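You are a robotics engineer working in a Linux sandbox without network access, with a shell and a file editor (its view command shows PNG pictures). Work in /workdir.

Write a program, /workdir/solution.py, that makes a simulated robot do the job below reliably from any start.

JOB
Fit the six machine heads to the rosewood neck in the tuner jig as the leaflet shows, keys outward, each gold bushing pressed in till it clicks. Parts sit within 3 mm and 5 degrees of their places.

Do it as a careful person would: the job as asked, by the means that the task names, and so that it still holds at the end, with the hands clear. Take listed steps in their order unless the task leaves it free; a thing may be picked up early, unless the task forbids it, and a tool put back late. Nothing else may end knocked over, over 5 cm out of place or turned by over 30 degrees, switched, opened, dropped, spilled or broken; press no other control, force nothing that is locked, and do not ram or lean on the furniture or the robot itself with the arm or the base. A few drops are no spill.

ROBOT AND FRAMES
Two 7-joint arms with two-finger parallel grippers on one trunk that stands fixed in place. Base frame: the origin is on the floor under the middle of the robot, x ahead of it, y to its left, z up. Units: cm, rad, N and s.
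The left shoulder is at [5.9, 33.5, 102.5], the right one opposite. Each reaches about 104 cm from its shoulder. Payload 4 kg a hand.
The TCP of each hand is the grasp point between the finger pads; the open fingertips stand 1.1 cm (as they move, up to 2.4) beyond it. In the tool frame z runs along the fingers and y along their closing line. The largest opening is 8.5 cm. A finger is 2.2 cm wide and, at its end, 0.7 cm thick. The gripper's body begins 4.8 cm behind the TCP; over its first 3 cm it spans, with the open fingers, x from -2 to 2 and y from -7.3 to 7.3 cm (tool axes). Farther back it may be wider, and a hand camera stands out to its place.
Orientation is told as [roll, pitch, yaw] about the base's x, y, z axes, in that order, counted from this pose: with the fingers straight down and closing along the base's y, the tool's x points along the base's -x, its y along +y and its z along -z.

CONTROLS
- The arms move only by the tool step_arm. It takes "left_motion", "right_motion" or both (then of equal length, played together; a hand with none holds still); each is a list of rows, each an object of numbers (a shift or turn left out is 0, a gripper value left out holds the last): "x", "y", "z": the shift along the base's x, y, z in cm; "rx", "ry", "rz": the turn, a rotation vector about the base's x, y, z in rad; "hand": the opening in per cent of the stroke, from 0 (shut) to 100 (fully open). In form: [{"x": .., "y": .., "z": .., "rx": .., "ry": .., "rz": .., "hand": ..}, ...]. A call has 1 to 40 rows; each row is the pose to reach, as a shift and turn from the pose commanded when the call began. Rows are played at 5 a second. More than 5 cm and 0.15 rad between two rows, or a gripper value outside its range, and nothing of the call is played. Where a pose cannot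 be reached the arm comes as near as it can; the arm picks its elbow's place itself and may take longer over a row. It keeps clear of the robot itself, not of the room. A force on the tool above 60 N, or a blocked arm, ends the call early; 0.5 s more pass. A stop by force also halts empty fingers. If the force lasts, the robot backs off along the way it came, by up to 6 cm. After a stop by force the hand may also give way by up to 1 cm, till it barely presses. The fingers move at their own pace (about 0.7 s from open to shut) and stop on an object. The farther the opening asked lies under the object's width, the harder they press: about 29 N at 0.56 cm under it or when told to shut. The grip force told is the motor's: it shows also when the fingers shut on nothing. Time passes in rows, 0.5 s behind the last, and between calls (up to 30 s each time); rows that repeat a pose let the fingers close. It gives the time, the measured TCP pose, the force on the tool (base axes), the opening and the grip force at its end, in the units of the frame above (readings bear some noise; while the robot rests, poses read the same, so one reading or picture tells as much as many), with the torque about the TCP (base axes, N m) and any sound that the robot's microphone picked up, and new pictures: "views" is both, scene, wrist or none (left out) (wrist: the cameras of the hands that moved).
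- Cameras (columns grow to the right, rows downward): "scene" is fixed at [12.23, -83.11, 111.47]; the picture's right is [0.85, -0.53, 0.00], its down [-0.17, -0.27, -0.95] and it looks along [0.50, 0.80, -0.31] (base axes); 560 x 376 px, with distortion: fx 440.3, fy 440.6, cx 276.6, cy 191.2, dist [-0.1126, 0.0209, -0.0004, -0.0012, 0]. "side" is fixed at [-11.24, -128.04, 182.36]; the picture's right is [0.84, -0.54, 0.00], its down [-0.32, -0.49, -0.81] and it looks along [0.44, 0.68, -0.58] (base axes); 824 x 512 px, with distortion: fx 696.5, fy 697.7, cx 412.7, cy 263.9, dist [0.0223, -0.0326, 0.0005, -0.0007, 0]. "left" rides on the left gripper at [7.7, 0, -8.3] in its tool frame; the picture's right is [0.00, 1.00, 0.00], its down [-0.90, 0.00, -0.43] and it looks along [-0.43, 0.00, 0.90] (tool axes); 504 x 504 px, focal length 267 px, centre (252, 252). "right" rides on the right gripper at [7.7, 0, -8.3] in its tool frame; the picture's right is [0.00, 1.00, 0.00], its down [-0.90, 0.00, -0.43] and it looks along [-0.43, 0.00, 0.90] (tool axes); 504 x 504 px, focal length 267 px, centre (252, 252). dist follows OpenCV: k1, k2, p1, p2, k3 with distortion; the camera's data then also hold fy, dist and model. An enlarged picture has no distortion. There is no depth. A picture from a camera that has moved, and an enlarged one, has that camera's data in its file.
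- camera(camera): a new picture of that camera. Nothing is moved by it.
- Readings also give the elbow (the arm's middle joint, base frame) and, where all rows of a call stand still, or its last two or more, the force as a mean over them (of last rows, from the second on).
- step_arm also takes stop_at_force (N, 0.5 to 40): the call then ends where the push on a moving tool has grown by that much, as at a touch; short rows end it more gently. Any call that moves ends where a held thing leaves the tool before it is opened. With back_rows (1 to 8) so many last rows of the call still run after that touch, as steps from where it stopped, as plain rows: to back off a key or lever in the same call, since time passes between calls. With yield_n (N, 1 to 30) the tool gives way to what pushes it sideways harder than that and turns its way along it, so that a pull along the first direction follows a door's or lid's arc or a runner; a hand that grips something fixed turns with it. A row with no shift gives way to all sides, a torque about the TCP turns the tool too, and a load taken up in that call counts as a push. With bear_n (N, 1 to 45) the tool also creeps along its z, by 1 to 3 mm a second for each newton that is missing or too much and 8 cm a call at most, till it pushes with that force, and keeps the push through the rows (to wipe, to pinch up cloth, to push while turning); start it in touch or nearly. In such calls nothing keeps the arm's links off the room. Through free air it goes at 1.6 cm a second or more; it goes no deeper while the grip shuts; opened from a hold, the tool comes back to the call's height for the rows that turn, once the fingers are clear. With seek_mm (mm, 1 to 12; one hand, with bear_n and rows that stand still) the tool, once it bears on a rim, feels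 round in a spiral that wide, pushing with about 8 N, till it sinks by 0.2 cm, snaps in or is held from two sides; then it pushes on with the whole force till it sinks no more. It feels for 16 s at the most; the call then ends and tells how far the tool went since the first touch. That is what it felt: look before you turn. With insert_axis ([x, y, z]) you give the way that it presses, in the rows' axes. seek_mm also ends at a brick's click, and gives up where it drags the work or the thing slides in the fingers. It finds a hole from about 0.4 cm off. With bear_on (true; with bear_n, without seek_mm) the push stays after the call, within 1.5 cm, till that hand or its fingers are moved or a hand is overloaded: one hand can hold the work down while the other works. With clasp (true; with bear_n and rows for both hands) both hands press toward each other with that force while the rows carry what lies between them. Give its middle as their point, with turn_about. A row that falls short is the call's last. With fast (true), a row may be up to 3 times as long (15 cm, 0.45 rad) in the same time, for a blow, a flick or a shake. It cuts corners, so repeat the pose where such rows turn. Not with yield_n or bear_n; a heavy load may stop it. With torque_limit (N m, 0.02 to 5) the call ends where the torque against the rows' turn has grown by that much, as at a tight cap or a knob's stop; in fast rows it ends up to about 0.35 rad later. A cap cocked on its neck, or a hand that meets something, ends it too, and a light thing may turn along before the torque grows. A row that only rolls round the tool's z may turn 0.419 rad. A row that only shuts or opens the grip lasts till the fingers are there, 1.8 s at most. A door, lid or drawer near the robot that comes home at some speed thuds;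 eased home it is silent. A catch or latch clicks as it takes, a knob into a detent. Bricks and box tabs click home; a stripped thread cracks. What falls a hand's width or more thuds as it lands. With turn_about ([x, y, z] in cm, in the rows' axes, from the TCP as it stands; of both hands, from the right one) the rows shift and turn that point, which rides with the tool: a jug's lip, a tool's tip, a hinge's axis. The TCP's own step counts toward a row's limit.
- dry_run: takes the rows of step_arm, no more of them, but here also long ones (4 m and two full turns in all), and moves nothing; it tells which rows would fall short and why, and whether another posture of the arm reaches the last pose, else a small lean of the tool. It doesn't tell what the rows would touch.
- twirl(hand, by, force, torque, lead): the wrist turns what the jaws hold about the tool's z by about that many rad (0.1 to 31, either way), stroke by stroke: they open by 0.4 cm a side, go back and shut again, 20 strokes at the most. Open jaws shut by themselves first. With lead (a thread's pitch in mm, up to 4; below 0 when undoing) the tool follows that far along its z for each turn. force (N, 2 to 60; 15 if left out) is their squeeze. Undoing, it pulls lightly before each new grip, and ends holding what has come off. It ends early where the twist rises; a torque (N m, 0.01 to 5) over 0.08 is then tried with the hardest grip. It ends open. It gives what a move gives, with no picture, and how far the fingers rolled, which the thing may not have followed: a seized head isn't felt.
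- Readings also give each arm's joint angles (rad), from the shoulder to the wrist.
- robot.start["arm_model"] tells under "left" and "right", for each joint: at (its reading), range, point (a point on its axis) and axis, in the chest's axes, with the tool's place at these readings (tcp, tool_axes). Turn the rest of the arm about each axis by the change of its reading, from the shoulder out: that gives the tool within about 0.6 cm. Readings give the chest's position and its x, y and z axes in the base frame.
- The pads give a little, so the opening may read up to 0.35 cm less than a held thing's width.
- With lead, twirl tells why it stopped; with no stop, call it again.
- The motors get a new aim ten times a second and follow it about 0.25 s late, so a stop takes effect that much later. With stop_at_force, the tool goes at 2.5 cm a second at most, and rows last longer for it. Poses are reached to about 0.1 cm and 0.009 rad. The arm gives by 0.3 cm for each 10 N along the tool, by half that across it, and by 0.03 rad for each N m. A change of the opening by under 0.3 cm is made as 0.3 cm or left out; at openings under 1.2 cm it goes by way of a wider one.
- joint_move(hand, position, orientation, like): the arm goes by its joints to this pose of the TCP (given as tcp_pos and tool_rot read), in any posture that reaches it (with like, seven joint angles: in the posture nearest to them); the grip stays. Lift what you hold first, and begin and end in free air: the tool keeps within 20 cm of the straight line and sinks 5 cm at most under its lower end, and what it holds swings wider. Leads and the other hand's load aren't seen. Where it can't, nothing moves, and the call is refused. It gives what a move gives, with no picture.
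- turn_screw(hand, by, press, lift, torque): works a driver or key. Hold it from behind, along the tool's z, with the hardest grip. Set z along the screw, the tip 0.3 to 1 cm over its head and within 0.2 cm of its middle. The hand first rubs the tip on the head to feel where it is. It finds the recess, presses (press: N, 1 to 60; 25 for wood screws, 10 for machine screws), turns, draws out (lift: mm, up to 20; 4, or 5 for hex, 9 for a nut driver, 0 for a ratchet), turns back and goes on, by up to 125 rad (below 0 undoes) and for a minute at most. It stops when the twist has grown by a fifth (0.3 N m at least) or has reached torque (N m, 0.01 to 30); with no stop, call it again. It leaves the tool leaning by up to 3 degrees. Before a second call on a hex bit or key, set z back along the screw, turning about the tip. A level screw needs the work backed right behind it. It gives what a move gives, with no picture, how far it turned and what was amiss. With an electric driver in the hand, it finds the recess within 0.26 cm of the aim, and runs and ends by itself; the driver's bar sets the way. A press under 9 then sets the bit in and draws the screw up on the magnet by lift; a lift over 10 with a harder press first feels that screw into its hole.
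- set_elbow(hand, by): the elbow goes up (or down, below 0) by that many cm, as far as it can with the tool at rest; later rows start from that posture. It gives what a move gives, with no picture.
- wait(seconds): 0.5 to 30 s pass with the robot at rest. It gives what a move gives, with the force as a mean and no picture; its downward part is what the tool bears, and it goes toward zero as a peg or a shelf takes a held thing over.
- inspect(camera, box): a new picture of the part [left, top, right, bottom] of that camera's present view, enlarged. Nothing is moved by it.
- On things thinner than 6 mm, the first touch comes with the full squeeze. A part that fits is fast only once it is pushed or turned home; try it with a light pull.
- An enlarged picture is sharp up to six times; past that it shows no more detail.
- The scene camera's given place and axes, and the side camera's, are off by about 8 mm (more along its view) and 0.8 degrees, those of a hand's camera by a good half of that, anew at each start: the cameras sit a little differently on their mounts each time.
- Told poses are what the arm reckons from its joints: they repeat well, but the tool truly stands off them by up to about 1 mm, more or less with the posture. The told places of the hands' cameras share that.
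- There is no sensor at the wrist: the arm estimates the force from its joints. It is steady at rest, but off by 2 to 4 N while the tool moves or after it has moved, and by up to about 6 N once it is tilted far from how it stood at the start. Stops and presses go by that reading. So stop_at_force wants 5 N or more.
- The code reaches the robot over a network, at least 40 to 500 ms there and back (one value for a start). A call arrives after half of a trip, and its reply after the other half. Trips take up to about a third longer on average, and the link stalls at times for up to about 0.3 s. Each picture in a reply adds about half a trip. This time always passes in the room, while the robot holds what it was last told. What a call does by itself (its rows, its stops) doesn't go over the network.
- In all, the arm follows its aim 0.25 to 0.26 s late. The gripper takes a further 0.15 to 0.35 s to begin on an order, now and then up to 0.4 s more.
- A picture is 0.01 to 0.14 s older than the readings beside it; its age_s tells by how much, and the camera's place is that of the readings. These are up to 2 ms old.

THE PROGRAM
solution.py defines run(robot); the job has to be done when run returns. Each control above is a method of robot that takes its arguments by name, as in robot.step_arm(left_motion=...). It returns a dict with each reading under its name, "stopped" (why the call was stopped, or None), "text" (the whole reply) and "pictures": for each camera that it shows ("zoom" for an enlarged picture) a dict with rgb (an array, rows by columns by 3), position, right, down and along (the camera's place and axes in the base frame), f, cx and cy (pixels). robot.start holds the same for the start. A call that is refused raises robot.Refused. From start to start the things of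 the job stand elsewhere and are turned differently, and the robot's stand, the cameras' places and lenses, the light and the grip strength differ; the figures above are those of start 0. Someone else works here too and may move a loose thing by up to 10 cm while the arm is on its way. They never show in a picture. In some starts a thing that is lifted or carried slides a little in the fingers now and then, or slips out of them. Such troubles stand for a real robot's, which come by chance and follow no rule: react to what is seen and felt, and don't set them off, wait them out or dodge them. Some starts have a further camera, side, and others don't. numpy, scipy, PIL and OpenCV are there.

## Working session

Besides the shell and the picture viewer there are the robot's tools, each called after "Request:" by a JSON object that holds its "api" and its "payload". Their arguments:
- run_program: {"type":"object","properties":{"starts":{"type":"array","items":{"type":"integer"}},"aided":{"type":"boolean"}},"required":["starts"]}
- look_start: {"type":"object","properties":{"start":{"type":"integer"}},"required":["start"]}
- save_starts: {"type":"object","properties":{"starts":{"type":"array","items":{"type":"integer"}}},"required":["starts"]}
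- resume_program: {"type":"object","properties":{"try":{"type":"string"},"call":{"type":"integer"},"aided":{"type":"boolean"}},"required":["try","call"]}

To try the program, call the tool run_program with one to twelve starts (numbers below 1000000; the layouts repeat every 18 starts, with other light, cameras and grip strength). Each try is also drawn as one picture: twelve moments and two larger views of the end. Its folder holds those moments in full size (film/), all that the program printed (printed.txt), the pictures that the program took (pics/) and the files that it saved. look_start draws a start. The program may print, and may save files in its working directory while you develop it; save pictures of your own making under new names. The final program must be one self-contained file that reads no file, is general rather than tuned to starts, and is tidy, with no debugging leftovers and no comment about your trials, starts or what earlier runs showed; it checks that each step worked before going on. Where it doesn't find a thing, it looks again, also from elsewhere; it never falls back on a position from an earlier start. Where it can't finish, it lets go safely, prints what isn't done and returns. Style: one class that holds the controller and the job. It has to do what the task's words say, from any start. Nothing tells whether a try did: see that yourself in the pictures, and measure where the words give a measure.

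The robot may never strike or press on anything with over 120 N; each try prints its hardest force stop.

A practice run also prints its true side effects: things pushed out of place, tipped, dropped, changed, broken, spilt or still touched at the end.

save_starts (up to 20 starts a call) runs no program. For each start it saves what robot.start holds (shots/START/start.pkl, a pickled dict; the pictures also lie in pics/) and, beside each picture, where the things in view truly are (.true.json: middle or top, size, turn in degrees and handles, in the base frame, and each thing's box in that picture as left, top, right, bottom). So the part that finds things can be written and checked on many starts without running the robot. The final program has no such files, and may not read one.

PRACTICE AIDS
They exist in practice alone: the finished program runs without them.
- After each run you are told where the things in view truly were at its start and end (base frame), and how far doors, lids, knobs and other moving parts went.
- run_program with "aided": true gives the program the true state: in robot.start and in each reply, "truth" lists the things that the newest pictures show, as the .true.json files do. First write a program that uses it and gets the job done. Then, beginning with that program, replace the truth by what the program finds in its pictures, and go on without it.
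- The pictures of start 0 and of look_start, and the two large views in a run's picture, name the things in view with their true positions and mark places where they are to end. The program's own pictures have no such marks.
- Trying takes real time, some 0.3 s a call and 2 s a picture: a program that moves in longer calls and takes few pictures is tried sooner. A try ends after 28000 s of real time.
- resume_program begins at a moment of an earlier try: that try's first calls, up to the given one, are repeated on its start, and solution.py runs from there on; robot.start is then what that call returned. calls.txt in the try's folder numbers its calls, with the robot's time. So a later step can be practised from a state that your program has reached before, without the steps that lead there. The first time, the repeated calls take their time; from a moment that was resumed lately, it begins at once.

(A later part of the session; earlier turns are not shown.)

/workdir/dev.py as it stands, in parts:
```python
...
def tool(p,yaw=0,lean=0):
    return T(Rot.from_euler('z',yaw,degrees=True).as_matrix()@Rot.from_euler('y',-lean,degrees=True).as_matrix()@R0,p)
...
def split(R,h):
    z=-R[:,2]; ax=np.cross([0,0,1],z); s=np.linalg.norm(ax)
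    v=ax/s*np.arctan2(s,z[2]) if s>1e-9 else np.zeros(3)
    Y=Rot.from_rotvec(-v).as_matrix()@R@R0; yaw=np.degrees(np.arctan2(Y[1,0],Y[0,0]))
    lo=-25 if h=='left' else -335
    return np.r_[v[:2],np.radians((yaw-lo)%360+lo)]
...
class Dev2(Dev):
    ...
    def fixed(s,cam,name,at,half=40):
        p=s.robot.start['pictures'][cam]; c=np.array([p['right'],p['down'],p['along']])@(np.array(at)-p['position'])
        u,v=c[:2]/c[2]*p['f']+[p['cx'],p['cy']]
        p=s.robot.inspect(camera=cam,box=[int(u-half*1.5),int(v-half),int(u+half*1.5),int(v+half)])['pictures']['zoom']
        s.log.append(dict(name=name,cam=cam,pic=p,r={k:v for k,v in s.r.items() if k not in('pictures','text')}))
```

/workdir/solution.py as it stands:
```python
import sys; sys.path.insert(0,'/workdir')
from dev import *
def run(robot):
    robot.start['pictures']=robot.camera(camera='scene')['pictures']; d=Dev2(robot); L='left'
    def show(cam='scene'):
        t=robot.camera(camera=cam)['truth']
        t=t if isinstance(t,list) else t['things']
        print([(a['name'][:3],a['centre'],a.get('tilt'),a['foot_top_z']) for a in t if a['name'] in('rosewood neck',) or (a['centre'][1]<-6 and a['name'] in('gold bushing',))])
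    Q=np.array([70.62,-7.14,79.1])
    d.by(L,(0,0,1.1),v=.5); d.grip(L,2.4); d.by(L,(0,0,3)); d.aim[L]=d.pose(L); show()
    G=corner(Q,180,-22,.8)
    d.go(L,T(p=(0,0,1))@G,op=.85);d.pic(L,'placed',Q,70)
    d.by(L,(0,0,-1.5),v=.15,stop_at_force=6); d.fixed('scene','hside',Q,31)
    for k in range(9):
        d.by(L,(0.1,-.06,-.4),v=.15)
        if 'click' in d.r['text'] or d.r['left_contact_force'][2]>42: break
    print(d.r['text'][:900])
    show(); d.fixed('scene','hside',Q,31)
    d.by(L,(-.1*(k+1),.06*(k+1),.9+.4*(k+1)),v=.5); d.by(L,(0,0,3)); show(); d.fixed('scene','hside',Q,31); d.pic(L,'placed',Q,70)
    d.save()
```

```bash
mkdir -p /workdir/src; cd /workdir/src; cat > a_geometry.py <<'E'
"""Fit six machine heads to a guitar neck in a tuner jig.

The order is the leaflet's: the heads into the jig's pockets with their keys outward, the neck
down over their posts, then a bushing onto each post, pressed till it clicks.

The left hand does the small parts and all the looking, the right hand carries the neck. Every
pose is measured by fitting a model of the thing to the left hand's pictures.
Units are cm, rad and N; a pose is a 4 x 4 matrix in the base frame.
"""
import itertools

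import cv2
import numpy as np
from scipy.optimize import least_squares
from scipy.spatial.transform import Rotation

LEFT, RIGHT = "left", "right"
UP = np.array([0.0, 0.0, 1.0])
DEG = np.pi / 180


# ---------------------------------------------------------------- geometry

def frame(at=(0, 0, 0), turn=(0, 0, 0)):
    """The pose with this position and rotation vector."""
    pose = np.eye(4)
    pose[:3, :3] = cv2.Rodrigues(np.array(turn, float))[0]
    pose[:3, 3] = at
    return pose


def flat(at, yaw):
    return frame(at, (0, 0, yaw))


def raised(pose, height):
    return frame((0, 0, height)) @ pose


def turned(pose, turn, about):
    """The pose, turned by a rotation vector about a point."""
    return frame(about, turn) @ frame(-np.asarray(about)) @ pose


def place(pose, points):
    return np.asarray(points, float) @ pose[:3, :3].T + pose[:3, 3]


def unit(vectors):
    return vectors / (np.linalg.norm(vectors, axis=-1, keepdims=True) + 1e-12)


def turn_between(start, end):
    return Rotation.from_matrix(end[:3, :3] @ start[:3, :3].T).as_rotvec()


def distance(first, second):
    return np.linalg.norm(first[:3, 3] - second[:3, 3])


def tilt_of(pose):
    return np.arccos(np.clip(pose[2, 2], -1, 1))


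def swing_of(axis):
    """The level rotation vector that takes the vertical to this axis."""
    return unit(np.cross(UP, axis)) * np.arccos(np.clip(axis[2], -1, 1))


def levelled(pose):
    return turned(pose, -swing_of(pose[:3, 2]), pose[:3, 3])


def yaw_of(pose):
    level = levelled(pose)
    return np.arctan2(level[1, 0], level[0, 0])


inverse = np.linalg.inv


# ---------------------------------------------------------------- models of the things
# A model has edges (rows of centre, tangent, outward direction and rounding radius) and solids
# (rows of centre, half size and the radius of the upright corners).

def ring(centre, half, corner=0.0, rounding=0.0, step=0.25):
    """The edge of a level rounded rectangle or circle."""
    rows = []
    inner = np.array(half, float) - corner
    for quarter in range(4):
        angle = quarter * np.pi / 2
        out = np.round([np.cos(angle), np.sin(angle)])
        along = np.array([-out[1], out[0]])
        length = np.abs(along) @ inner
        count = int(round(2 * length / step))
        spots = [(out * inner + along * length * ((2 * i + 1) / count - 1), out)
                 for i in range(count)]
        count = max(int(round(corner * np.pi / 2 / step)), 3) if corner else 0
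        for bend in angle + (np.arange(count) + 0.5) / max(count, 1) * np.pi / 2:
            spots.append(((out + along) * inner, np.array([np.cos(bend), np.sin(bend)])))
        for spot, normal in spots:
            rows.append([*(centre[:2] + spot + (corner - rounding) * normal), centre[2],
                         -normal[1], normal[0], 0, *normal, 0, rounding])
    return np.array(rows)


def circle(centre, radius, step=0.2):
    return ring(centre, (radius, radius), radius, step=step)


def rod(start, end, radius, step=0.25):
    """Both outlines of a round rod."""
    start, end = np.array(start, float), np.array(end, float)
    spots = np.linspace(start, end, int(np.linalg.norm(end - start) / step) + 2)
    return np.array([[*spot, *(side * unit(end - start)), 0, 0, 0, radius]
                     for spot in spots for side in (1, -1)])


def model(edges, solids):
    return {"edges": np.vstack(edges), "solids": np.array(solids, float).reshape(-1, 7)}


def depth_in(solids, points):
    """How far the points lie outside the nearest solid; below 0 inside it."""
    over = np.abs(points[..., None, :] - solids[:, :3]) - solids[:, 3:6]
    across = over[..., :2] + solids[:, 6:]
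    aside = (np.linalg.norm(np.maximum(across, 0), axis=-1)
             + np.minimum(across.max(-1), 0) - solids[:, 6])
    return np.maximum(aside, over[..., 2]).min(-1, initial=np.inf)


def corners_of(solid):
    """The vertices of a solid."""
    angles = (np.arange(16) + 0.5) * np.pi / 8
    normals = np.c_[np.cos(angles), np.sin(angles)]
    outline = np.sign(normals) * (solid[3:5] - solid[6]) + normals * solid[6]
    return solid[:3] + np.array([[*spot, side * solid[5]] for spot in outline for side in (1, -1)])


# A machine head: the origin is under its post, z runs up the post and x out along the key.
BODY_WIDTH, BODY_HEIGHT, POST_WIDTH, POST_TOP = 2.0, 1.3, 0.6, 4.1
KEY = np.array([3.35, 0, 0.9])
HEAD = model(
    [ring((0, 0, 1.24), (1.08, 0.98), 0.38, 0.05), ring(KEY, (0.75, 0.95), 0.65, 0.3, 0.17),
     rod((1.7, 0, KEY[2]), (2.5, 0, KEY[2]), 0.19), rod((0, 0, 1.9), (0, 0, 3.6), 0.3),
     circle((0, 0, 4.0), 0.3), ring((0, 0, 0.06), (1.1, 1.0), 0.4, 0.05, 0.6)],
    [[0, 0, 0.65, 1.1, 1.0, 0.65, 0.4], [*KEY, 0.75, 0.95, 0.3, 0.65],
     [1.9, 0, KEY[2], 0.8, 0.19, 0.19, 0], [0, 0, 2.7, 0.3, 0.3, 1.4, 0.3]])
POST = model([circle((0, 0, 4.1), 0.21), circle((0, 0, 4.0), 0.3, 0.1),
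              rod((0, 0, 3.0), (0, 0, 3.6), 0.3)], [[0, 0, 2.7, 0.3, 0.3, 1.3, 0.3]])

# A bushing: the origin is at its narrow end, z runs toward its knurled collar.
COLLAR_WIDTH, SLEEVE, BUSHING_TOP = 1.6, 0.6, 1.4
BUSHING = model(
    [circle((0, 0, 1.32), 0.8), circle((0, 0, SLEEVE), 0.8), circle((0, 0, 1.4), 0.33, 0.13),
     circle((0, 0, 0), 0.33, 0.13), circle((0, 0, 0.03), 0.48),
     rod((0, 0, 0.7), (0, 0, 1.2), 0.8), rod((0, 0, 0.15), (0, 0, 0.45), 0.48)],
    [[0, 0, 1.0, 0.8, 0.8, 0.4, 0.8], [0, 0, 0.3, 0.48, 0.48, 0.3, 0.48]])

# The jig: the origin is amid the pockets at their floors' height, y points away from the heel.
SEATS = [np.array([2.5 * row, 4.0 * column, 0]) for row in (1, -1) for column in (-1, 0, 1)]
POCKET_DEPTH, JIG_BASE = 0.5, 1.4
JIG = model(
    [ring(seat + POCKET_DEPTH * UP, (1.2, 1.1), step=0.4) for seat in SEATS]
    + [ring((0, 0, POCKET_DEPTH), (4.3, 7.0), step=0.4)],
    [[0, -18.4, -0.7, 8.0, 28.75, 0.7, 0], [0, 0, 0.25, 4.3, 7.0, 0.25, 0],
     [0, -43.5, 1.25, 4.6, 2.6, 1.25, 0]])

# The neck: the origin is amid the holes on the headstock's back, the axes are the jig's.
HEADSTOCK, NECK_BALANCE, NECK_WIDTH = 1.4, -19.2, 4.7
NECK = model([circle(seat + HEADSTOCK * UP, 0.5) for seat in SEATS],
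             [[0, 0.2, 0.7, 4.2, 7.8, 0.7, 1.0], [0, -27.0, 1.3, 2.8, 19.2, 1.3, 0]])
HEADSTOCK_OUTLINE = [(2.2, -8.8), (4.0, -5.3), (4.1, 5.9), (1.2, 6.4), (-3.2, 7.9), (-4.1, 7.3),
                     (-4.0, -5.3), (-2.2, -8.8)]

# The board that the parts come on: the origin is in the middle of its top, the pegs toward x.
BOARD_HEIGHT = 0.9
PEGS = [np.array([x, y, 0.45]) for x in (7.5, 12.5) for y in (-6, 0, 6)]
BOARD = model([ring((0, 0, 0), (15.1, 9.1), step=1.0)],
              [[0, 0, -0.45, 15.5, 9.5, 0.45, 0]] + [[*peg, 0.28, 0.28, 0.45, 0.28] for peg in PEGS])


# ---------------------------------------------------------------- the gripper

STROKE = 8.5
FINGERS_DOWN = np.diag([-1.0, 1.0, -1.0, 1.0])
CAMERA_AT = np.array([7.7, 0, -8.3])
CAMERA_PITCH = 25.5 * DEG
LOWEST_YAW = {LEFT: -30 * DEG, RIGHT: -330 * DEG}


def tip_reach(opening):
    """How far the fingertips stand beyond the TCP: they swing on parallel links."""
    return np.sqrt(5.7 ** 2 - (opening / 2 - 0.5) ** 2) - 3.25


def gripper_solids(opening):
    """The fingers, their links and the palm, then the bulk behind them, in the tool's frame."""
    tip, gap = tip_reach(opening), opening / 2
    spans = []
    for half, near, far, back, front in (
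            (1.1, gap, gap + 0.75, tip - 1.0, tip), (1.1, gap, gap + 1.35, tip - 3.8, tip - 0.9),
            (1.4, gap, gap + 3.2, tip - 6.0, tip - 3.8), (2.0, 0, 6.5 + gap / 5, -8.4, tip - 6.0)):
        spans += [(-half, half, near, far, back, front), (-half, half, -far, -near, back, front)]
    spans += [(-3.8, 3.8, -3.8, 3.8, -16, -10), (-5.5, -3.3, -2, 2, -12.1, -8.4),
              (6.3, 9.8, -1.5, 1.5, -11.6, -8.3), (3, 7.7, -4.8, 4.8, -16.5, -14)]
    spans = np.array(spans).reshape(-1, 3, 2)
    return np.c_[spans.mean(2), (spans[..., 1] - spans[..., 0]) / 2, np.zeros(len(spans))]


def tool_pose(at, yaw, lean):
    """Fingers down, turned by yaw and leant about their closing line; lean > 0 lifts the camera."""
    return flat(at, yaw) @ frame(turn=(0, lean, 0)) @ FINGERS_DOWN


def with_point_at(tool, point, target):
    """The tool's pose, shifted so that this point of its own frame lies at the target."""
    return frame(target - place(tool, point)) @ tool


def with_corner_at(tool, opening, target):
    """The tool's pose, shifted so that the fingertips' low corners straddle the target."""
    side = 1.1 if tool[2, 0] < 0 else -1.1
    return with_point_at(tool, (side, 0, tip_reach(opening)), target)


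def looking_down(eye, yaw, slant=0.0):
    """The tool's pose that puts its camera at eye, looking straight down but for the slant."""
    return with_point_at(tool_pose((0, 0, 0), yaw, CAMERA_PITCH + slant), CAMERA_AT, eye)


def attitude(hand, tool):
    """The tool's swing from the vertical, and its yaw within the one turn that the wrist has."""
    upright = tool @ FINGERS_DOWN
    yaw = (yaw_of(upright) - LOWEST_YAW[hand]) % (2 * np.pi) + LOWEST_YAW[hand]
    return np.r_[swing_of(upright[:3, 2])[:2], yaw]


def path_between(hand, start, end, step, turn_step=0.135):
    """Evenly spaced poses from start to end, turning the way that the wrist allows."""
    first, last = attitude(hand, start), attitude(hand, end)
    count = int(max(distance(start, end) / step, np.linalg.norm(last - first) / turn_step)) + 1
    path = []
    for share in np.arange(1, count + 1) / count:
        now = first + share * (last - first)
        at = start[:3, 3] + share * (end[:3, 3] - start[:3, 3])
        path.append(frame(at, (*now[:2], 0)) @ frame(turn=now[2] * UP) @ FINGERS_DOWN)
    return path


def rows_along(start, path, opening=None):
    rows = []
    for pose in path:
        values = np.r_[pose[:3, 3] - start[:3, 3], turn_between(start, pose)]
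        rows.append(dict(zip(("x", "y", "z", "rx", "ry", "rz"), map(float, values))))
        if opening is not None:
            rows[-1]["hand"] = float(np.clip(100 * opening / STROKE, 0, 100))
    return rows

E
cat > b_vision.py <<'E'

# ---------------------------------------------------------------- pictures
# A view holds a picture with its lens, the camera's pose and the pixels that nothing hides.

def make_view(picture, mount, tool, opening):
    axes = np.c_[picture["right"], picture["down"], picture["along"]]
    told = frame(picture["position"], Rotation.from_matrix(axes).as_rotvec())
    rgb = cv2.GaussianBlur(picture["rgb"].astype(np.float32), (0, 0), 0.7)
    view = {"rgb": rgb, "f": picture["f"], "centre": np.array([picture["cx"], picture["cy"]]),
            "told": told, "camera": told @ mount, "tool": tool,
            "free": np.ones(rgb.shape[:2], np.uint8)}
    return hiding(view, [(gripper_solids(opening)[:8], tool)], 0.04)


def pixels_of(view, points):
    local = (points - view["camera"][:3, 3]) @ view["camera"][:3, :3]
    return view["f"] * local[..., :2] / np.maximum(local[..., 2:], 0.3) + view["centre"]


def pixel_size(view, point):
    """The size of a pixel at this point, in cm."""
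    return max((point - view["camera"][:3, 3]) @ view["camera"][:3, 2], 1.0) / view["f"]


def hiding(view, things, margin=0.15):
    """The view without the pixels that these (solids, pose) cover."""
    free = view["free"].copy()
    for solids, pose in things:
        for solid in solids + np.array([0, 0, 0, 1, 1, 1, 1]) * margin:
            outline = pixels_of(view, place(pose, corners_of(solid)))
            cv2.fillConvexPoly(free, cv2.convexHull(outline.astype(np.int32)), 0)
    return {**view, "free": free}


def sample(image, pixels, blend=cv2.INTER_LINEAR):
    """The image's values at these pixels; 0 outside it."""
    count = pixels.size // 2
    spots = np.zeros((-(-count // 1024) * 1024 + 1024, 2), np.float32)
    spots[:count] = pixels.reshape(-1, 2) - 0.5
    values = cv2.remap(image, spots.reshape(-1, 1024, 2), None, blend)
    return values.reshape(len(spots), -1)[:count].reshape(pixels.shape[:-1] + image.shape[2:])


def is_free(view, pixels):
    return sample(view["free"], pixels, cv2.INTER_NEAREST) > 0


def outline_in(view, thing, pose, solid=True):
    """The model's outline as this view sees it: points, their outward normals, which show."""
    edges = thing["edges"]
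    sight = unit(place(inverse(pose), view["camera"][:3, 3]) - edges[:, :3])
    normals = unit(np.cross(edges[:, 3:6], sight))
    normals[np.sum(normals * edges[:, 6:9], 1) < 0] *= -1
    points = edges[:, :3] + edges[:, 9:] * normals
    shows = np.abs(np.sum(sight * edges[:, 3:6], 1)) < 0.95
    if solid:
        steps = np.r_[0.12, np.arange(0.3, 4.5, 0.3)][:, None, None]
        shows &= depth_in(thing["solids"], points + steps * sight).min(0) > -0.04
    return place(pose, points), normals @ pose[:3, :3].T, shows


def edge_profiles(view, thing, pose, reach):
    """Across the outline at each visible point: offsets in cm, and the picture's contrast there."""
    points, normals, shows = outline_in(view, thing, pose)
    size = pixel_size(view, pose[:3, 3])
    pixels = pixels_of(view, points)
    across = pixels_of(view, points + size * normals) - pixels
    along = across[:, ::-1] * (1, -1)
    steps = np.arange(-np.ceil(reach / size) - 2, np.ceil(reach / size) + 2.1, 0.5)
    spots = pixels[:, None] + steps[:, None] * across[:, None]
    colours = sum(sample(view["rgb"], spots + side * along[:, None]) for side in (-1, 0, 1)) / 3
    colours = np.sqrt(colours + 8)
    contrast = np.linalg.norm(colours[:, 4:] - colours[:, :-4], axis=2)
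    free = is_free(view, spots)
    contrast *= free[:, 4:] & free[:, :-4]
    shows &= is_free(view, pixels)
    return points[shows], normals[shows], steps[2:-2] * size, contrast[shows], size


def fit(thing, pose, views, reach=0.3, slack=(1, 1, 1, 0.5, 0.5, 0.5), prior=None):
    """Move the model onto the edges in the views. Gives its pose and the share that is borne out.

    slack is how far it is expected to lie from the prior (the given pose, if none), in cm along
    and rad about the base's axes.
    """
    prior = pose if prior is None else prior
    stiffness = np.diag(1 / np.square(slack, dtype=float))
    for width in np.geomspace(reach / 2, 0.025, 4):
        found = [edge_profiles(view, thing, pose, 2.5 * width) for view in views]
        origin, change = pose[:3, 3], np.zeros(6)
        astray = np.r_[origin - prior[:3, 3], turn_between(prior, pose)]
        for _ in range(6):
            matrix, pull = stiffness.copy(), -stiffness @ astray
            for points, normals, offsets, contrast, size in found:
                slopes = np.c_[normals, np.cross(points - origin, normals)]
                spread = max(width, size)
                near = np.exp(-0.5 * ((offsets - (slopes @ change)[:, None]) / spread) ** 2)
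                peaks = contrast ** 4 / (contrast.max(1, keepdims=True) ** 4 + 0.05) * near
                weights = peaks.max(1, initial=0) / (0.02 + 2 * spread) ** 2
                aims = peaks @ offsets / (peaks.sum(1) + 1e-9)
                matrix += slopes.T @ (slopes * weights[:, None])
                pull += slopes.T @ (aims * weights)
            change = np.linalg.solve(matrix, pull)
        pose = frame(change[:3]) @ turned(pose, change[3:], origin)
    return pose, support(thing, pose, views)


def support(thing, pose, views):
    """The share of the model's visible outline that has an edge of the pictures on it."""
    marks = []
    for view in views:
        _, _, offsets, contrast, size = edge_profiles(view, thing, pose, 0.16)
        close = np.abs(offsets) <= max(0.045, 0.7 * size)
        best = contrast[:, close].max(1)
        marks.append(np.clip(best / 0.8, 0, 1) * (best / (contrast.max(1) + 1e-6)) ** 2)
    marks = np.concatenate(marks)
    return marks.sum() / max(len(marks), 0.25 * len(thing["edges"]))


def warmth(view):
    red, _, blue = np.moveaxis(view["rgb"], 2, 0)
    return (red - blue) / (view["rgb"].sum(2) + 30)


def lightness(view):
    values = np.log(view["rgb"][..., 0] + view["rgb"][..., 1] + 20)
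    return values - np.median(values[view["free"] > 0])


def box(half_x, low_y, high_y, x=0.0):
    return [(x - half_x, low_y), (x + half_x, low_y), (x + half_x, high_y), (x - half_x, high_y)]


# How the flat things look from above: the measure, the extent, the height of the face over the
# model's origin, and the polygons to paint with their values.
JIG_LOOK = (warmth, (9.5, 13), POCKET_DEPTH,
            [(box(8, -20, 10.3), 0.25), (box(4.3, -7, 7), -0.35)]
            + [(box(1.2, y - 1.1, y + 1.1, x), 0.15) for x, y, _ in SEATS])
NECK_LOOK = (lightness, (5.5, 11), HEADSTOCK,
             [(HEADSTOCK_OUTLINE, 0.6), (box(2.2, -12, -9.8), -0.4)]
             + [(box(0.45, y - 0.45, y + 0.45, x), -1.0) for x, y, _ in SEATS])
BOARD_LOOK = (warmth, (17, 11), 0.0, [(box(15.5, -9.5, 9.5), 0.15), (box(15.1, -9.1, 9.1), -0.2)])


def find_flat(look, views, middle, span, heights, yaws, cell=0.25):
    """The pose within span of middle where a flat thing's look fits best, and how well it does."""
    measure, extent, face, polygons = look
    cells = np.round(np.array(extent) / cell).astype(int)
    template = np.zeros(2 * cells[::-1] + 1, np.float32)
    for polygon, value in polygons:
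        corners = np.round((np.array(polygon) / cell + cells) * 16).astype(np.int32)
        cv2.fillPoly(template, [corners], value, shift=4)
    template = cv2.GaussianBlur(template, (0, 0), 0.8)
    half = int((span + max(extent)) / cell)
    steps = np.arange(-half, half + 1) * cell
    grid = np.stack([*np.meshgrid(steps, steps), np.zeros((len(steps),) * 2)], -1)
    images = [measure(view) for view in views]
    best = (None, -1.0)
    for height in heights:
        origin = np.array([middle[0], middle[1], height])
        total, count = 0, 1e-3
        for view, image in zip(views, images):
            pixels = pixels_of(view, grid + origin + face * UP)
            free = is_free(view, pixels)
            total, count = total + sample(image, pixels) * free, count + free
        mosaic = cv2.GaussianBlur((total / count).astype(np.float32), (0, 0), 0.8)
        mosaic[::2, ::2] += 0.03
        for yaw in yaws:
            turn = cv2.getRotationMatrix2D((half, half), yaw / DEG, 1)
            upright = cv2.warpAffine(mosaic, turn, mosaic.shape, borderMode=cv2.BORDER_REFLECT)
            scores = cv2.matchTemplate(upright, template, cv2.TM_CCOEFF_NORMED)
            _, score, _, spot = cv2.minMaxLoc(scores)
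            if score > best[1]:
                best = (flat(origin, yaw) @ frame((*(spot + cells - half) * cell, 0)), score)
    return best

E
cat > /workdir/rec.py <<'E'
import pickle,time,cv2,numpy as np
class Rec:
    def __init__(s,robot):
        s._r=robot; s.start=robot.start; s.Refused=robot.Refused; s._f=open('rec.pkl','wb'); s._put('start',{},robot.start)
    def _put(s,n,kw,r):
        r=dict(r)
        if r.get('pictures'): r['pictures']={k:{**p,'rgb':cv2.imencode('.png',p['rgb'])[1]} for k,p in r['pictures'].items()}
        pickle.dump((n,kw,r),s._f); s._f.flush()
    def __getattr__(s,n):
        def call(**kw):
            r=getattr(s._r,n)(**kw); s._put(n,kw,r); return r
        return call
def load(path):
    out=[]
    with open(path,'rb') as f:
        while True:
            try: n,kw,r=pickle.load(f)
            except EOFError: return out
            if r.get('pictures'): r['pictures']={k:{**p,'rgb':cv2.imdecode(p['rgb'],1)} for k,p in r['pictures'].items()}
            out.append((n,kw,r))
class End(BaseException): pass
class Replay:
    class Refused(Exception): pass
    def __init__(s,path):
        s.calls=load(path); s.start=s.calls[0][2]; s.i=0
    def __getattr__(s,n):
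        def call(**kw):
            s.i+=1
            if s.i>=len(s.calls) or s.calls[s.i][0]!=n: raise End(s.i)
            return s.calls[s.i][2]
        return call
E
cat > /workdir/collect.py <<'E'
import sys; sys.path.insert(0,'/workdir')
exec(open('/workdir/src/a_geometry.py').read()+open('/workdir/src/b_vision.py').read())
from rec import Rec
import pickle
def run(robot):
    robot=Rec(robot); st=dict(robot.start); out=[]
    def pose(h): return frame(st[h+'_tcp_pos'],Rotation.from_euler('xyz',st[h+'_tool_rot']).as_rotvec())@FINGERS_DOWN
    def go(h,M):
        P=pose(h); path=path_between(h,P,M,4)
        while path:
            part,path=path[:38],path[38:]
            r=robot.step_arm(**{h+'_motion':rows_along(P,part+[part[-1]])}); P=part[-1]; st.update(r)
            if 'reach' in r['text'] or r['stopped']: print([l for l in r['text'].split('\n') if 'reach' in l],r['stopped'],M[:3,3])
    def pic(name,at=None,half=None):
        if at is None: p=robot.camera(camera='left')['pictures']['left']
        else:
            c=place(inverse(pose('left')),at)-CAMERA_AT; c=np.array([[0,1,0],[-.903,0,-.43],[-.43,0,.903]])@c
            h=int(np.clip(266.8*half/c[2],42,252)); u,v=[int(np.clip(a,h,504-h)) for a in 252+266.8*c[:2]/c[2]]
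            p=robot.inspect(camera='left',box=[u-h,v-h,u+h,v+h])['pictures']['zoom']
        out.append((name,{**p,'rgb':cv2.imencode('.png',p['rgb'])[1]},pose('left'),st['left_opening']))
    tr=robot.start['truth']; tr=tr if isinstance(tr,list) else tr['things']
    go('right',tool_pose((35,-45,105),-30*DEG,0))
    for y in(25,5,-15): go('left',looking_down(np.array([62,y,112.]),90*DEG)); pic('wide')
    c=np.array([73,[t for t in tr if t['name']=='tuner jig'][0]['centre'][1]+18.4,75.9])
    for off,yaw,sl in[((-6,2,19),20,-25),((0,-1,18),90,0),((0,0,17),180,0),((-2,2,19),270,-20),((-8,0,19),180,10)]:
        go('left',looking_down(c+off,yaw*DEG,sl*DEG)); pic('plate',c,9)
    for k in range(6): go('left',looking_down(np.array([66+(4 if k%2 else -4),c[1]+8*k-1,101]),90*DEG)); pic('survey')
    parts=[t for t in tr if t['name'] in('machine head','gold bushing')]
    parts.sort(key=lambda t:(-(t['tilt']>0),t['centre'][2]))
    for t in parts[:2]+[t for t in parts[2:] if t['name'][0]=='m'][:1]+[t for t in parts[2:] if t['name'][0]=='g'][:1]:
        p=np.array(t['centre']); az=np.arctan2(p[1]-33,p[0]-6)
        for off in[(-2,-6,17),(-2,6,17),(-9,0,17)]:
            go('left',looking_down(place(flat(p,az),off),np.pi+az)); pic(('close',t['name'],tuple(t['centre'])),p,5)
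    pickle.dump((tr,out),open('views.pkl','wb'))
    r=robot.dry_run(left_motion=rows_along(pose('left'),[raised(pose('left'),3),frame((40,0,0))@pose('left')])); print({k:v for k,v in r.items()})
    r=robot.dry_run(left_motion=rows_along(pose('left'),[raised(pose('left'),3)])); print({k:v for k,v in r.items()})
E
cp /workdir/collect.py /workdir/solution.py
```

```text
(no output)
```

Request:
{"api": "run_program", "payload": {"starts": [1,3,6,7,9,15,16,8], "aided": true}}

```text
start 1: the program ran to its end; ended at 72 s after 55 calls; force stops 0; side effects: none; picture: runs/011_start1/film.png
truly, at the start (base frame, cm): tuner jig middle [73.0, -21.5, 76.0], turned -90.0 degrees; rosewood neck middle [57.2, -22.3, 75.3], turned -92.0 degrees; machine head middle [51.5, 28.2, 76.5], turned 99.0 degrees; machine head middle [57.5, 20.6, 76.9], turned -86.0 degrees; machine head middle [52.9, 11.9, 76.9], turned 134.0 degrees; machine head middle [62.9, 15.5, 76.9], turned -84.0 degrees; machine head middle [58.8, 27.3, 76.9], turned 51.0 degrees; machine head middle [61.5, 8.0, 76.1], turned 135.0 degrees; gold bushing middle [71.7, 23.0, 75.6], turned -171.0 degrees; gold bushing middle [73.1, 26.2, 75.6], turned 100.0 degrees; gold bushing middle [72.7, 15.3, 75.6], turned -20.0 degrees; gold bushing middle [81.0, 29.4, 75.6], turned 91.0 degrees; gold bushing middle [81.0, 20.5, 75.6], turned 180.0 degrees; gold bushing middle [82.8, 11.6, 75.6], turned 36.0 degrees; grey t-shirt middle [66.5, 45.6, 78.1], its own corners (two of the hem, then the upper outer ends) [[52.9, 50.0, 74.2], [66.5, 47.4, 74.1], [57.9, 37.9, 74.3], [59.5, 53.4, 74.1]], the middle of its top edge [80.4, 44.7, 74.9], 13% lying open; tuner board middle [68.5, 20.5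, 74.9], turned -90.0 degrees
truly, at the end (base frame, cm): tuner jig middle [73.0, -21.5, 76.0], turned -90.0 degrees; rosewood neck middle [57.2, -22.3, 75.3], turned -92.0 degrees; machine head middle [51.5, 28.2, 76.5], turned 99.0 degrees; machine head middle [57.5, 20.6, 76.9], turned -86.0 degrees; machine head middle [52.9, 11.9, 76.9], turned 134.0 degrees; machine head middle [62.9, 15.5, 76.9], turned -84.0 degrees; machine head middle [58.8, 27.3, 76.9], turned 51.0 degrees; machine head middle [61.5, 8.0, 76.1], turned 135.0 degrees; gold bushing middle [71.7, 23.0, 75.6], turned -171.0 degrees; gold bushing middle [73.1, 26.2, 75.6], turned 100.0 degrees; gold bushing middle [72.7, 15.3, 75.6], turned -20.0 degrees; gold bushing middle [81.0, 29.4, 75.6], turned 91.0 degrees; gold bushing middle [81.0, 20.5, 75.6], turned 180.0 degrees; gold bushing middle [82.8, 11.6, 75.6], turned 36.0 degrees; tuner board middle [68.5, 20.5, 74.9], turned -90.0 degrees; grey t-shirt middle [66.5, 45.6, 78.1], its own corners (two of the hem, then the upper outer ends) [[52.9, 50.0, 74.2], [66.5, 47.4, 74.1], [57.9, 37.9, 74.3], [59.5, 53.4, 74.1]], the middle of its top edge [80.4, 44.7, 74.9], 13% lying open
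74.1]], 'lies_open': 0.13, 'neck': [80.4, 44.7, 74.9]}], 'pictures': {}}
{'stopped': None, 'text': 'every row is in reach', 'every row is in reach': '', 'truth': [{'name': 'tuner jig', 'centre': [73.0, -21.5, 76.0], 'size': [57.5, 16.0, 3.9], 'yaw': -90.0, 'tilt': 0, 'foot_top_z': [74.0, 77.9]}, {'name': 'rosewood neck', 'centre': [57.2, -22.3, 75.3], 'size': [54.1, 8.4, 2.6], 'yaw': -92.0, 'tilt': 0, 'foot_top_z': [74.0, 76.6]}, {'name': 'machine head', 'centre': [51.5, 28.2, 76.5], 'size': [2.0, 5.2, 4.1], 'yaw': 99.0, 'tilt': 24, 'foot_top_z': [73.5, 79.4]}, {'name': 'machine head', 'centre': [57.5, 20.6, 76.9], 'size': [2.0, 5.2, 4.1], 'yaw': -86.0, 'tilt': 0, 'foot_top_z': [74.9, 79.0]}, {'name': 'machine head', 'centre': [52.9, 11.9, 76.9], 'size': [2.0, 5.2, 4.1], 'yaw': 134.0, 'tilt': 0, 'foot_top_z': [74.9, 79.0]}, {'name': 'machine head', 'centre': [62.9, 15.5, 76.9], 'size': [2.0, 5.2, 4.1], 'yaw': -84.0, 'tilt': 0, 'foot_top_z': [74.9, 79.0]}, {'name': 'machine head', 'centre': [58.8, 27.3, 76.9], 'size': [2.0, 5.2, 4.1], 'yaw': 51.0, 'tilt': 0, 'foot_top_z': [74.9, 79.0]}, {'name': 'machine head', 'centre': [61.5, 8.0, 76.1], 'size': [2.0, 5.2, 4.1], 'yaw': 135.0, 'tilt': 46, 'foot_top_z': [73.9, 78.2]}, {'name': 'gold bushing', 'centre': [71.7, 23.0, 75.6], 'size': [1.6, 1.6, 1.4], 'yaw': -171.0, 'tilt': 0, 'foot_top_z': [74.9, 76.3]}, {'name': 'gold bushing', 'centre': [73.1, 26.2, 75.6], 'size': [1.6, 1.6, 1.4], 'yaw': 100.0, 'tilt': 0, 'foot_top_z': [74.9, 76.3]}, {'name': 'gold bushing', 'centre': [72.7, 15.3, 75.6], 'size': [1.6, 1.6, 1.4], 'yaw': -20.0, 'tilt': 0, 'foot_top_z': [74.9, 76.3]}, {'name': 'gold bushing', 'centre': [81.0, 29.4, 75.6], 'size': [1.6, 1.6, 1.4], 'yaw': 91.0, 'tilt': 0, 'foot_top_z': [74.9, 76.3]}, {'name': 'gold bushing', 'centre':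 [81.0, 20.5, 75.6], 'size': [1.6, 1.6, 1.4], 'yaw': 180.0, 'tilt': 0, 'foot_top_z': [74.9, 76.3]}, {'name': 'gold bushing', 'centre': [82.8, 11.6, 75.6], 'size': [1.6, 1.6, 1.4], 'yaw': 36.0, 'tilt': 0, 'foot_top_z': [74.9, 76.3]}, {'name': 'tuner board', 'centre': [68.5, 20.5, 74.9], 'size': [19.0, 31.0, 1.8], 'yaw': -90.0, 'tilt': 0, 'foot_top_z': [74.0, 75.8]}, {'name': 'grey t-shirt', 'centre': [66.5, 45.6, 78.1], 'corners': [[65.1, 34.3, 76.9], [80.5, 45.4, 74.2], [67.0, 57.5, 74.7], [52.5, 49.8, 75.2]], 'top_z': 88.1, 'own_corners': [[52.9, 50.0, 74.2], [66.5, 47.4, 74.1], [57.9, 37.9, 74.3], [59.5, 53.4, 74.1]], 'lies_open': 0.13, 'neck': [80.4, 44.7, 74.9]}], 'pictures': {}}

start 3: the program ran to its end; ended at 58 s after 55 calls; force stops 0; side effects: none; picture: runs/011_start3/film.png
truly, at the start (base frame, cm): tuner jig middle [73.0, -26.5, 76.0], turned -90.0 degrees; rosewood neck middle [56.0, -26.1, 75.3], turned -91.0 degrees; machine head middle [61.9, 24.5, 76.9], turned -25.0 degrees; machine head middle [57.5, 15.6, 76.9], turned -86.0 degrees; machine head middle [57.5, 9.5, 76.9], turned -90.0 degrees; machine head middle [73.8, 8.7, 76.9], turned -170.0 degrees; machine head middle [66.0, 15.3, 76.9], turned -96.0 degrees; machine head middle [64.1, 8.2, 76.9], turned -69.0 degrees; gold bushing middle [77.8, 8.1, 75.6], turned -73.0 degrees; gold bushing middle [76.6, 19.2, 75.6], turned -93.0 degrees; gold bushing middle [69.8, 10.3, 75.6], turned -44.0 degrees; gold bushing middle [82.5, 14.6, 75.6], turned -77.0 degrees; gold bushing middle [71.6, 23.1, 75.6], turned 31.0 degrees; gold bushing middle [81.8, 3.0, 74.7], turned -42.0 degrees; tuner board middle [68.5, 15.5, 74.9], turned -90.0 degrees; grey t-shirt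 middle [66.5, 40.6, 78.1], its own corners (two of the hem, then the upper outer ends) [[52.9, 45.0, 74.2], [66.5, 42.4, 74.1], [57.9, 32.9, 74.3], [59.5, 48.4, 74.1]], the middle of its top edge [80.4, 39.7, 74.9], 13% lying open
truly, at the end (base frame, cm): tuner jig middle [73.0, -26.5, 76.0], turned -90.0 degrees; rosewood neck middle [56.0, -26.1, 75.3], turned -91.0 degrees; machine head middle [61.9, 24.5, 76.9], turned -25.0 degrees; machine head middle [57.5, 15.6, 76.9], turned -86.0 degrees; machine head middle [57.5, 9.5, 76.9], turned -90.0 degrees; machine head middle [73.8, 8.7, 76.9], turned -170.0 degrees; machine head middle [66.0, 15.3, 76.9], turned -96.0 degrees; machine head middle [64.1, 8.2, 76.9], turned -69.0 degrees; gold bushing middle [77.8, 8.1, 75.6], turned -73.0 degrees; gold bushing middle [76.6, 19.2, 75.6], turned -93.0 degrees; gold bushing middle [69.8, 10.3, 75.6], turned -44.0 degrees; gold bushing middle [82.5, 14.6, 75.6], turned -77.0 degrees; gold bushing middle [71.6, 23.1, 75.6], turned 31.0 degrees; gold bushing middle [81.8, 3.0, 74.7], turned -42.0 degrees; tuner board middle [68.5, 15.5, 74.9], turned -90.0 degrees; grey t-shirt middle [66.5, 40.6, 78.1], its own corners (two of the hem, then the upper outer ends) [[52.9, 45.0, 74.2], [66.5, 42.4, 74.1], [57.9, 32.9, 74.3], [59.5, 48.4, 74.1]], the middle of its top edge [80.4, 39.7, 74.9], 13% lying open
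 74.1]], 'lies_open': 0.13, 'neck': [80.4, 39.7, 74.9]}], 'pictures': {}}
{'stopped': None, 'text': 'every row is in reach', 'every row is in reach': '', 'truth': [{'name': 'tuner jig', 'centre': [73.0, -26.5, 76.0], 'size': [57.5, 16.0, 3.9], 'yaw': -90.0, 'tilt': 0, 'foot_top_z': [74.0, 77.9]}, {'name': 'rosewood neck', 'centre': [56.0, -26.1, 75.3], 'size': [54.1, 8.4, 2.6], 'yaw': -91.0, 'tilt': 0, 'foot_top_z': [74.0, 76.6]}, {'name': 'machine head', 'centre': [61.9, 24.5, 76.9], 'size': [2.0, 5.2, 4.1], 'yaw': -25.0, 'tilt': 0, 'foot_top_z': [74.9, 79.0]}, {'name': 'machine head', 'centre': [57.5, 15.6, 76.9], 'size': [2.0, 5.2, 4.1], 'yaw': -86.0, 'tilt': 0, 'foot_top_z': [74.9, 79.0]}, {'name': 'machine head', 'centre': [57.5, 9.5, 76.9], 'size': [2.0, 5.2, 4.1], 'yaw': -90.0, 'tilt': 0, 'foot_top_z': [74.9, 79.0]}, {'name': 'machine head', 'centre': [73.8, 8.7, 76.9], 'size': [2.0, 5.2, 4.1], 'yaw': -170.0, 'tilt': 0, 'foot_top_z': [74.9, 79.0]}, {'name': 'machine head', 'centre': [66.0, 15.3, 76.9], 'size': [2.0, 5.2, 4.1], 'yaw': -96.0, 'tilt': 0, 'foot_top_z': [74.9, 79.0]}, {'name': 'machine head', 'centre': [64.1, 8.2, 76.9], 'size': [2.0, 5.2, 4.1], 'yaw': -69.0, 'tilt': 0, 'foot_top_z': [74.9, 79.0]}, {'name': 'gold bushing', 'centre': [77.8, 8.1, 75.6], 'size': [1.6, 1.6, 1.4], 'yaw': -73.0, 'tilt': 0, 'foot_top_z': [74.9, 76.3]}, {'name': 'gold bushing', 'centre': [76.6, 19.2, 75.6], 'size': [1.6, 1.6, 1.4], 'yaw': -93.0, 'tilt': 0, 'foot_top_z': [74.9, 76.3]}, {'name': 'gold bushing', 'centre': [69.8, 10.3, 75.6], 'size': [1.6, 1.6, 1.4], 'yaw': -44.0, 'tilt': 0, 'foot_top_z': [74.9, 76.3]}, {'name': 'gold bushing', 'centre': [82.5, 14.6, 75.6], 'size': [1.6, 1.6, 1.4], 'yaw': -77.0, 'tilt': 0, 'foot_top_z': [74.9, 76.3]}, {'name': 'gold bushing', 'centre':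 [71.6, 23.1, 75.6], 'size': [1.6, 1.6, 1.4], 'yaw': 31.0, 'tilt': 0, 'foot_top_z': [74.9, 76.3]}, {'name': 'gold bushing', 'centre': [81.8, 3.0, 74.7], 'size': [1.6, 1.6, 1.4], 'yaw': -42.0, 'tilt': 180, 'foot_top_z': [74.0, 75.4]}, {'name': 'tuner board', 'centre': [68.5, 15.5, 74.9], 'size': [19.0, 31.0, 1.8], 'yaw': -90.0, 'tilt': 0, 'foot_top_z': [74.0, 75.8]}, {'name': 'grey t-shirt', 'centre': [66.5, 40.6, 78.1], 'corners': [[65.1, 29.3, 76.9], [80.5, 40.4, 74.2], [67.0, 52.5, 74.7], [52.5, 44.8, 75.2]], 'top_z': 88.1, 'own_corners': [[52.9, 45.0, 74.2], [66.5, 42.4, 74.1], [57.9, 32.9, 74.3], [59.5, 48.4, 74.1]], 'lies_open': 0.13, 'neck': [80.4, 39.7, 74.9]}], 'pictures': {}}

start 6: the program ran to its end; ended at 57 s after 55 calls; force stops 0; side effects: none; picture: runs/011_start6/film.png
truly, at the start (base frame, cm): tuner jig middle [73.0, -21.5, 76.0], turned -90.0 degrees; rosewood neck middle [58.6, -22.8, 75.3], turned -90.0 degrees; machine head middle [57.5, 26.6, 76.9], turned -86.0 degrees; machine head middle [57.5, 20.6, 76.9], turned -86.0 degrees; machine head middle [50.0, 10.9, 75.0], turned 60.0 degrees; machine head middle [66.0, 26.4, 76.9], turned -93.0 degrees; machine head middle [72.5, 19.9, 76.9], turned -3.0 degrees; machine head middle [58.2, 14.4, 76.9], turned 97.0 degrees; gold bushing middle [68.7, 22.6, 75.6], turned -153.0 degrees; gold bushing middle [58.7, 9.7, 74.7], turned 0.0 degrees; gold bushing middle [76.3, 17.2, 75.6], turned -14.0 degrees; gold bushing middle [77.7, 28.7, 75.6], turned 19.0 degrees; gold bushing middle [83.0, 19.7, 75.6], turned 164.0 degrees; gold bushing middle [81.0, 14.5, 75.6], turned 180.0 degrees; tuner board middle [68.5, 20.5, 74.9], turned -90.0 degrees; grey t-shirt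 middle [66.5, 45.6, 78.1], its own corners (two of the hem, then the upper outer ends) [[52.9, 50.0, 74.2], [66.5, 47.4, 74.1], [57.9, 37.9, 74.3], [59.5, 53.4, 74.1]], the middle of its top edge [80.4, 44.7, 74.9], 13% lying open
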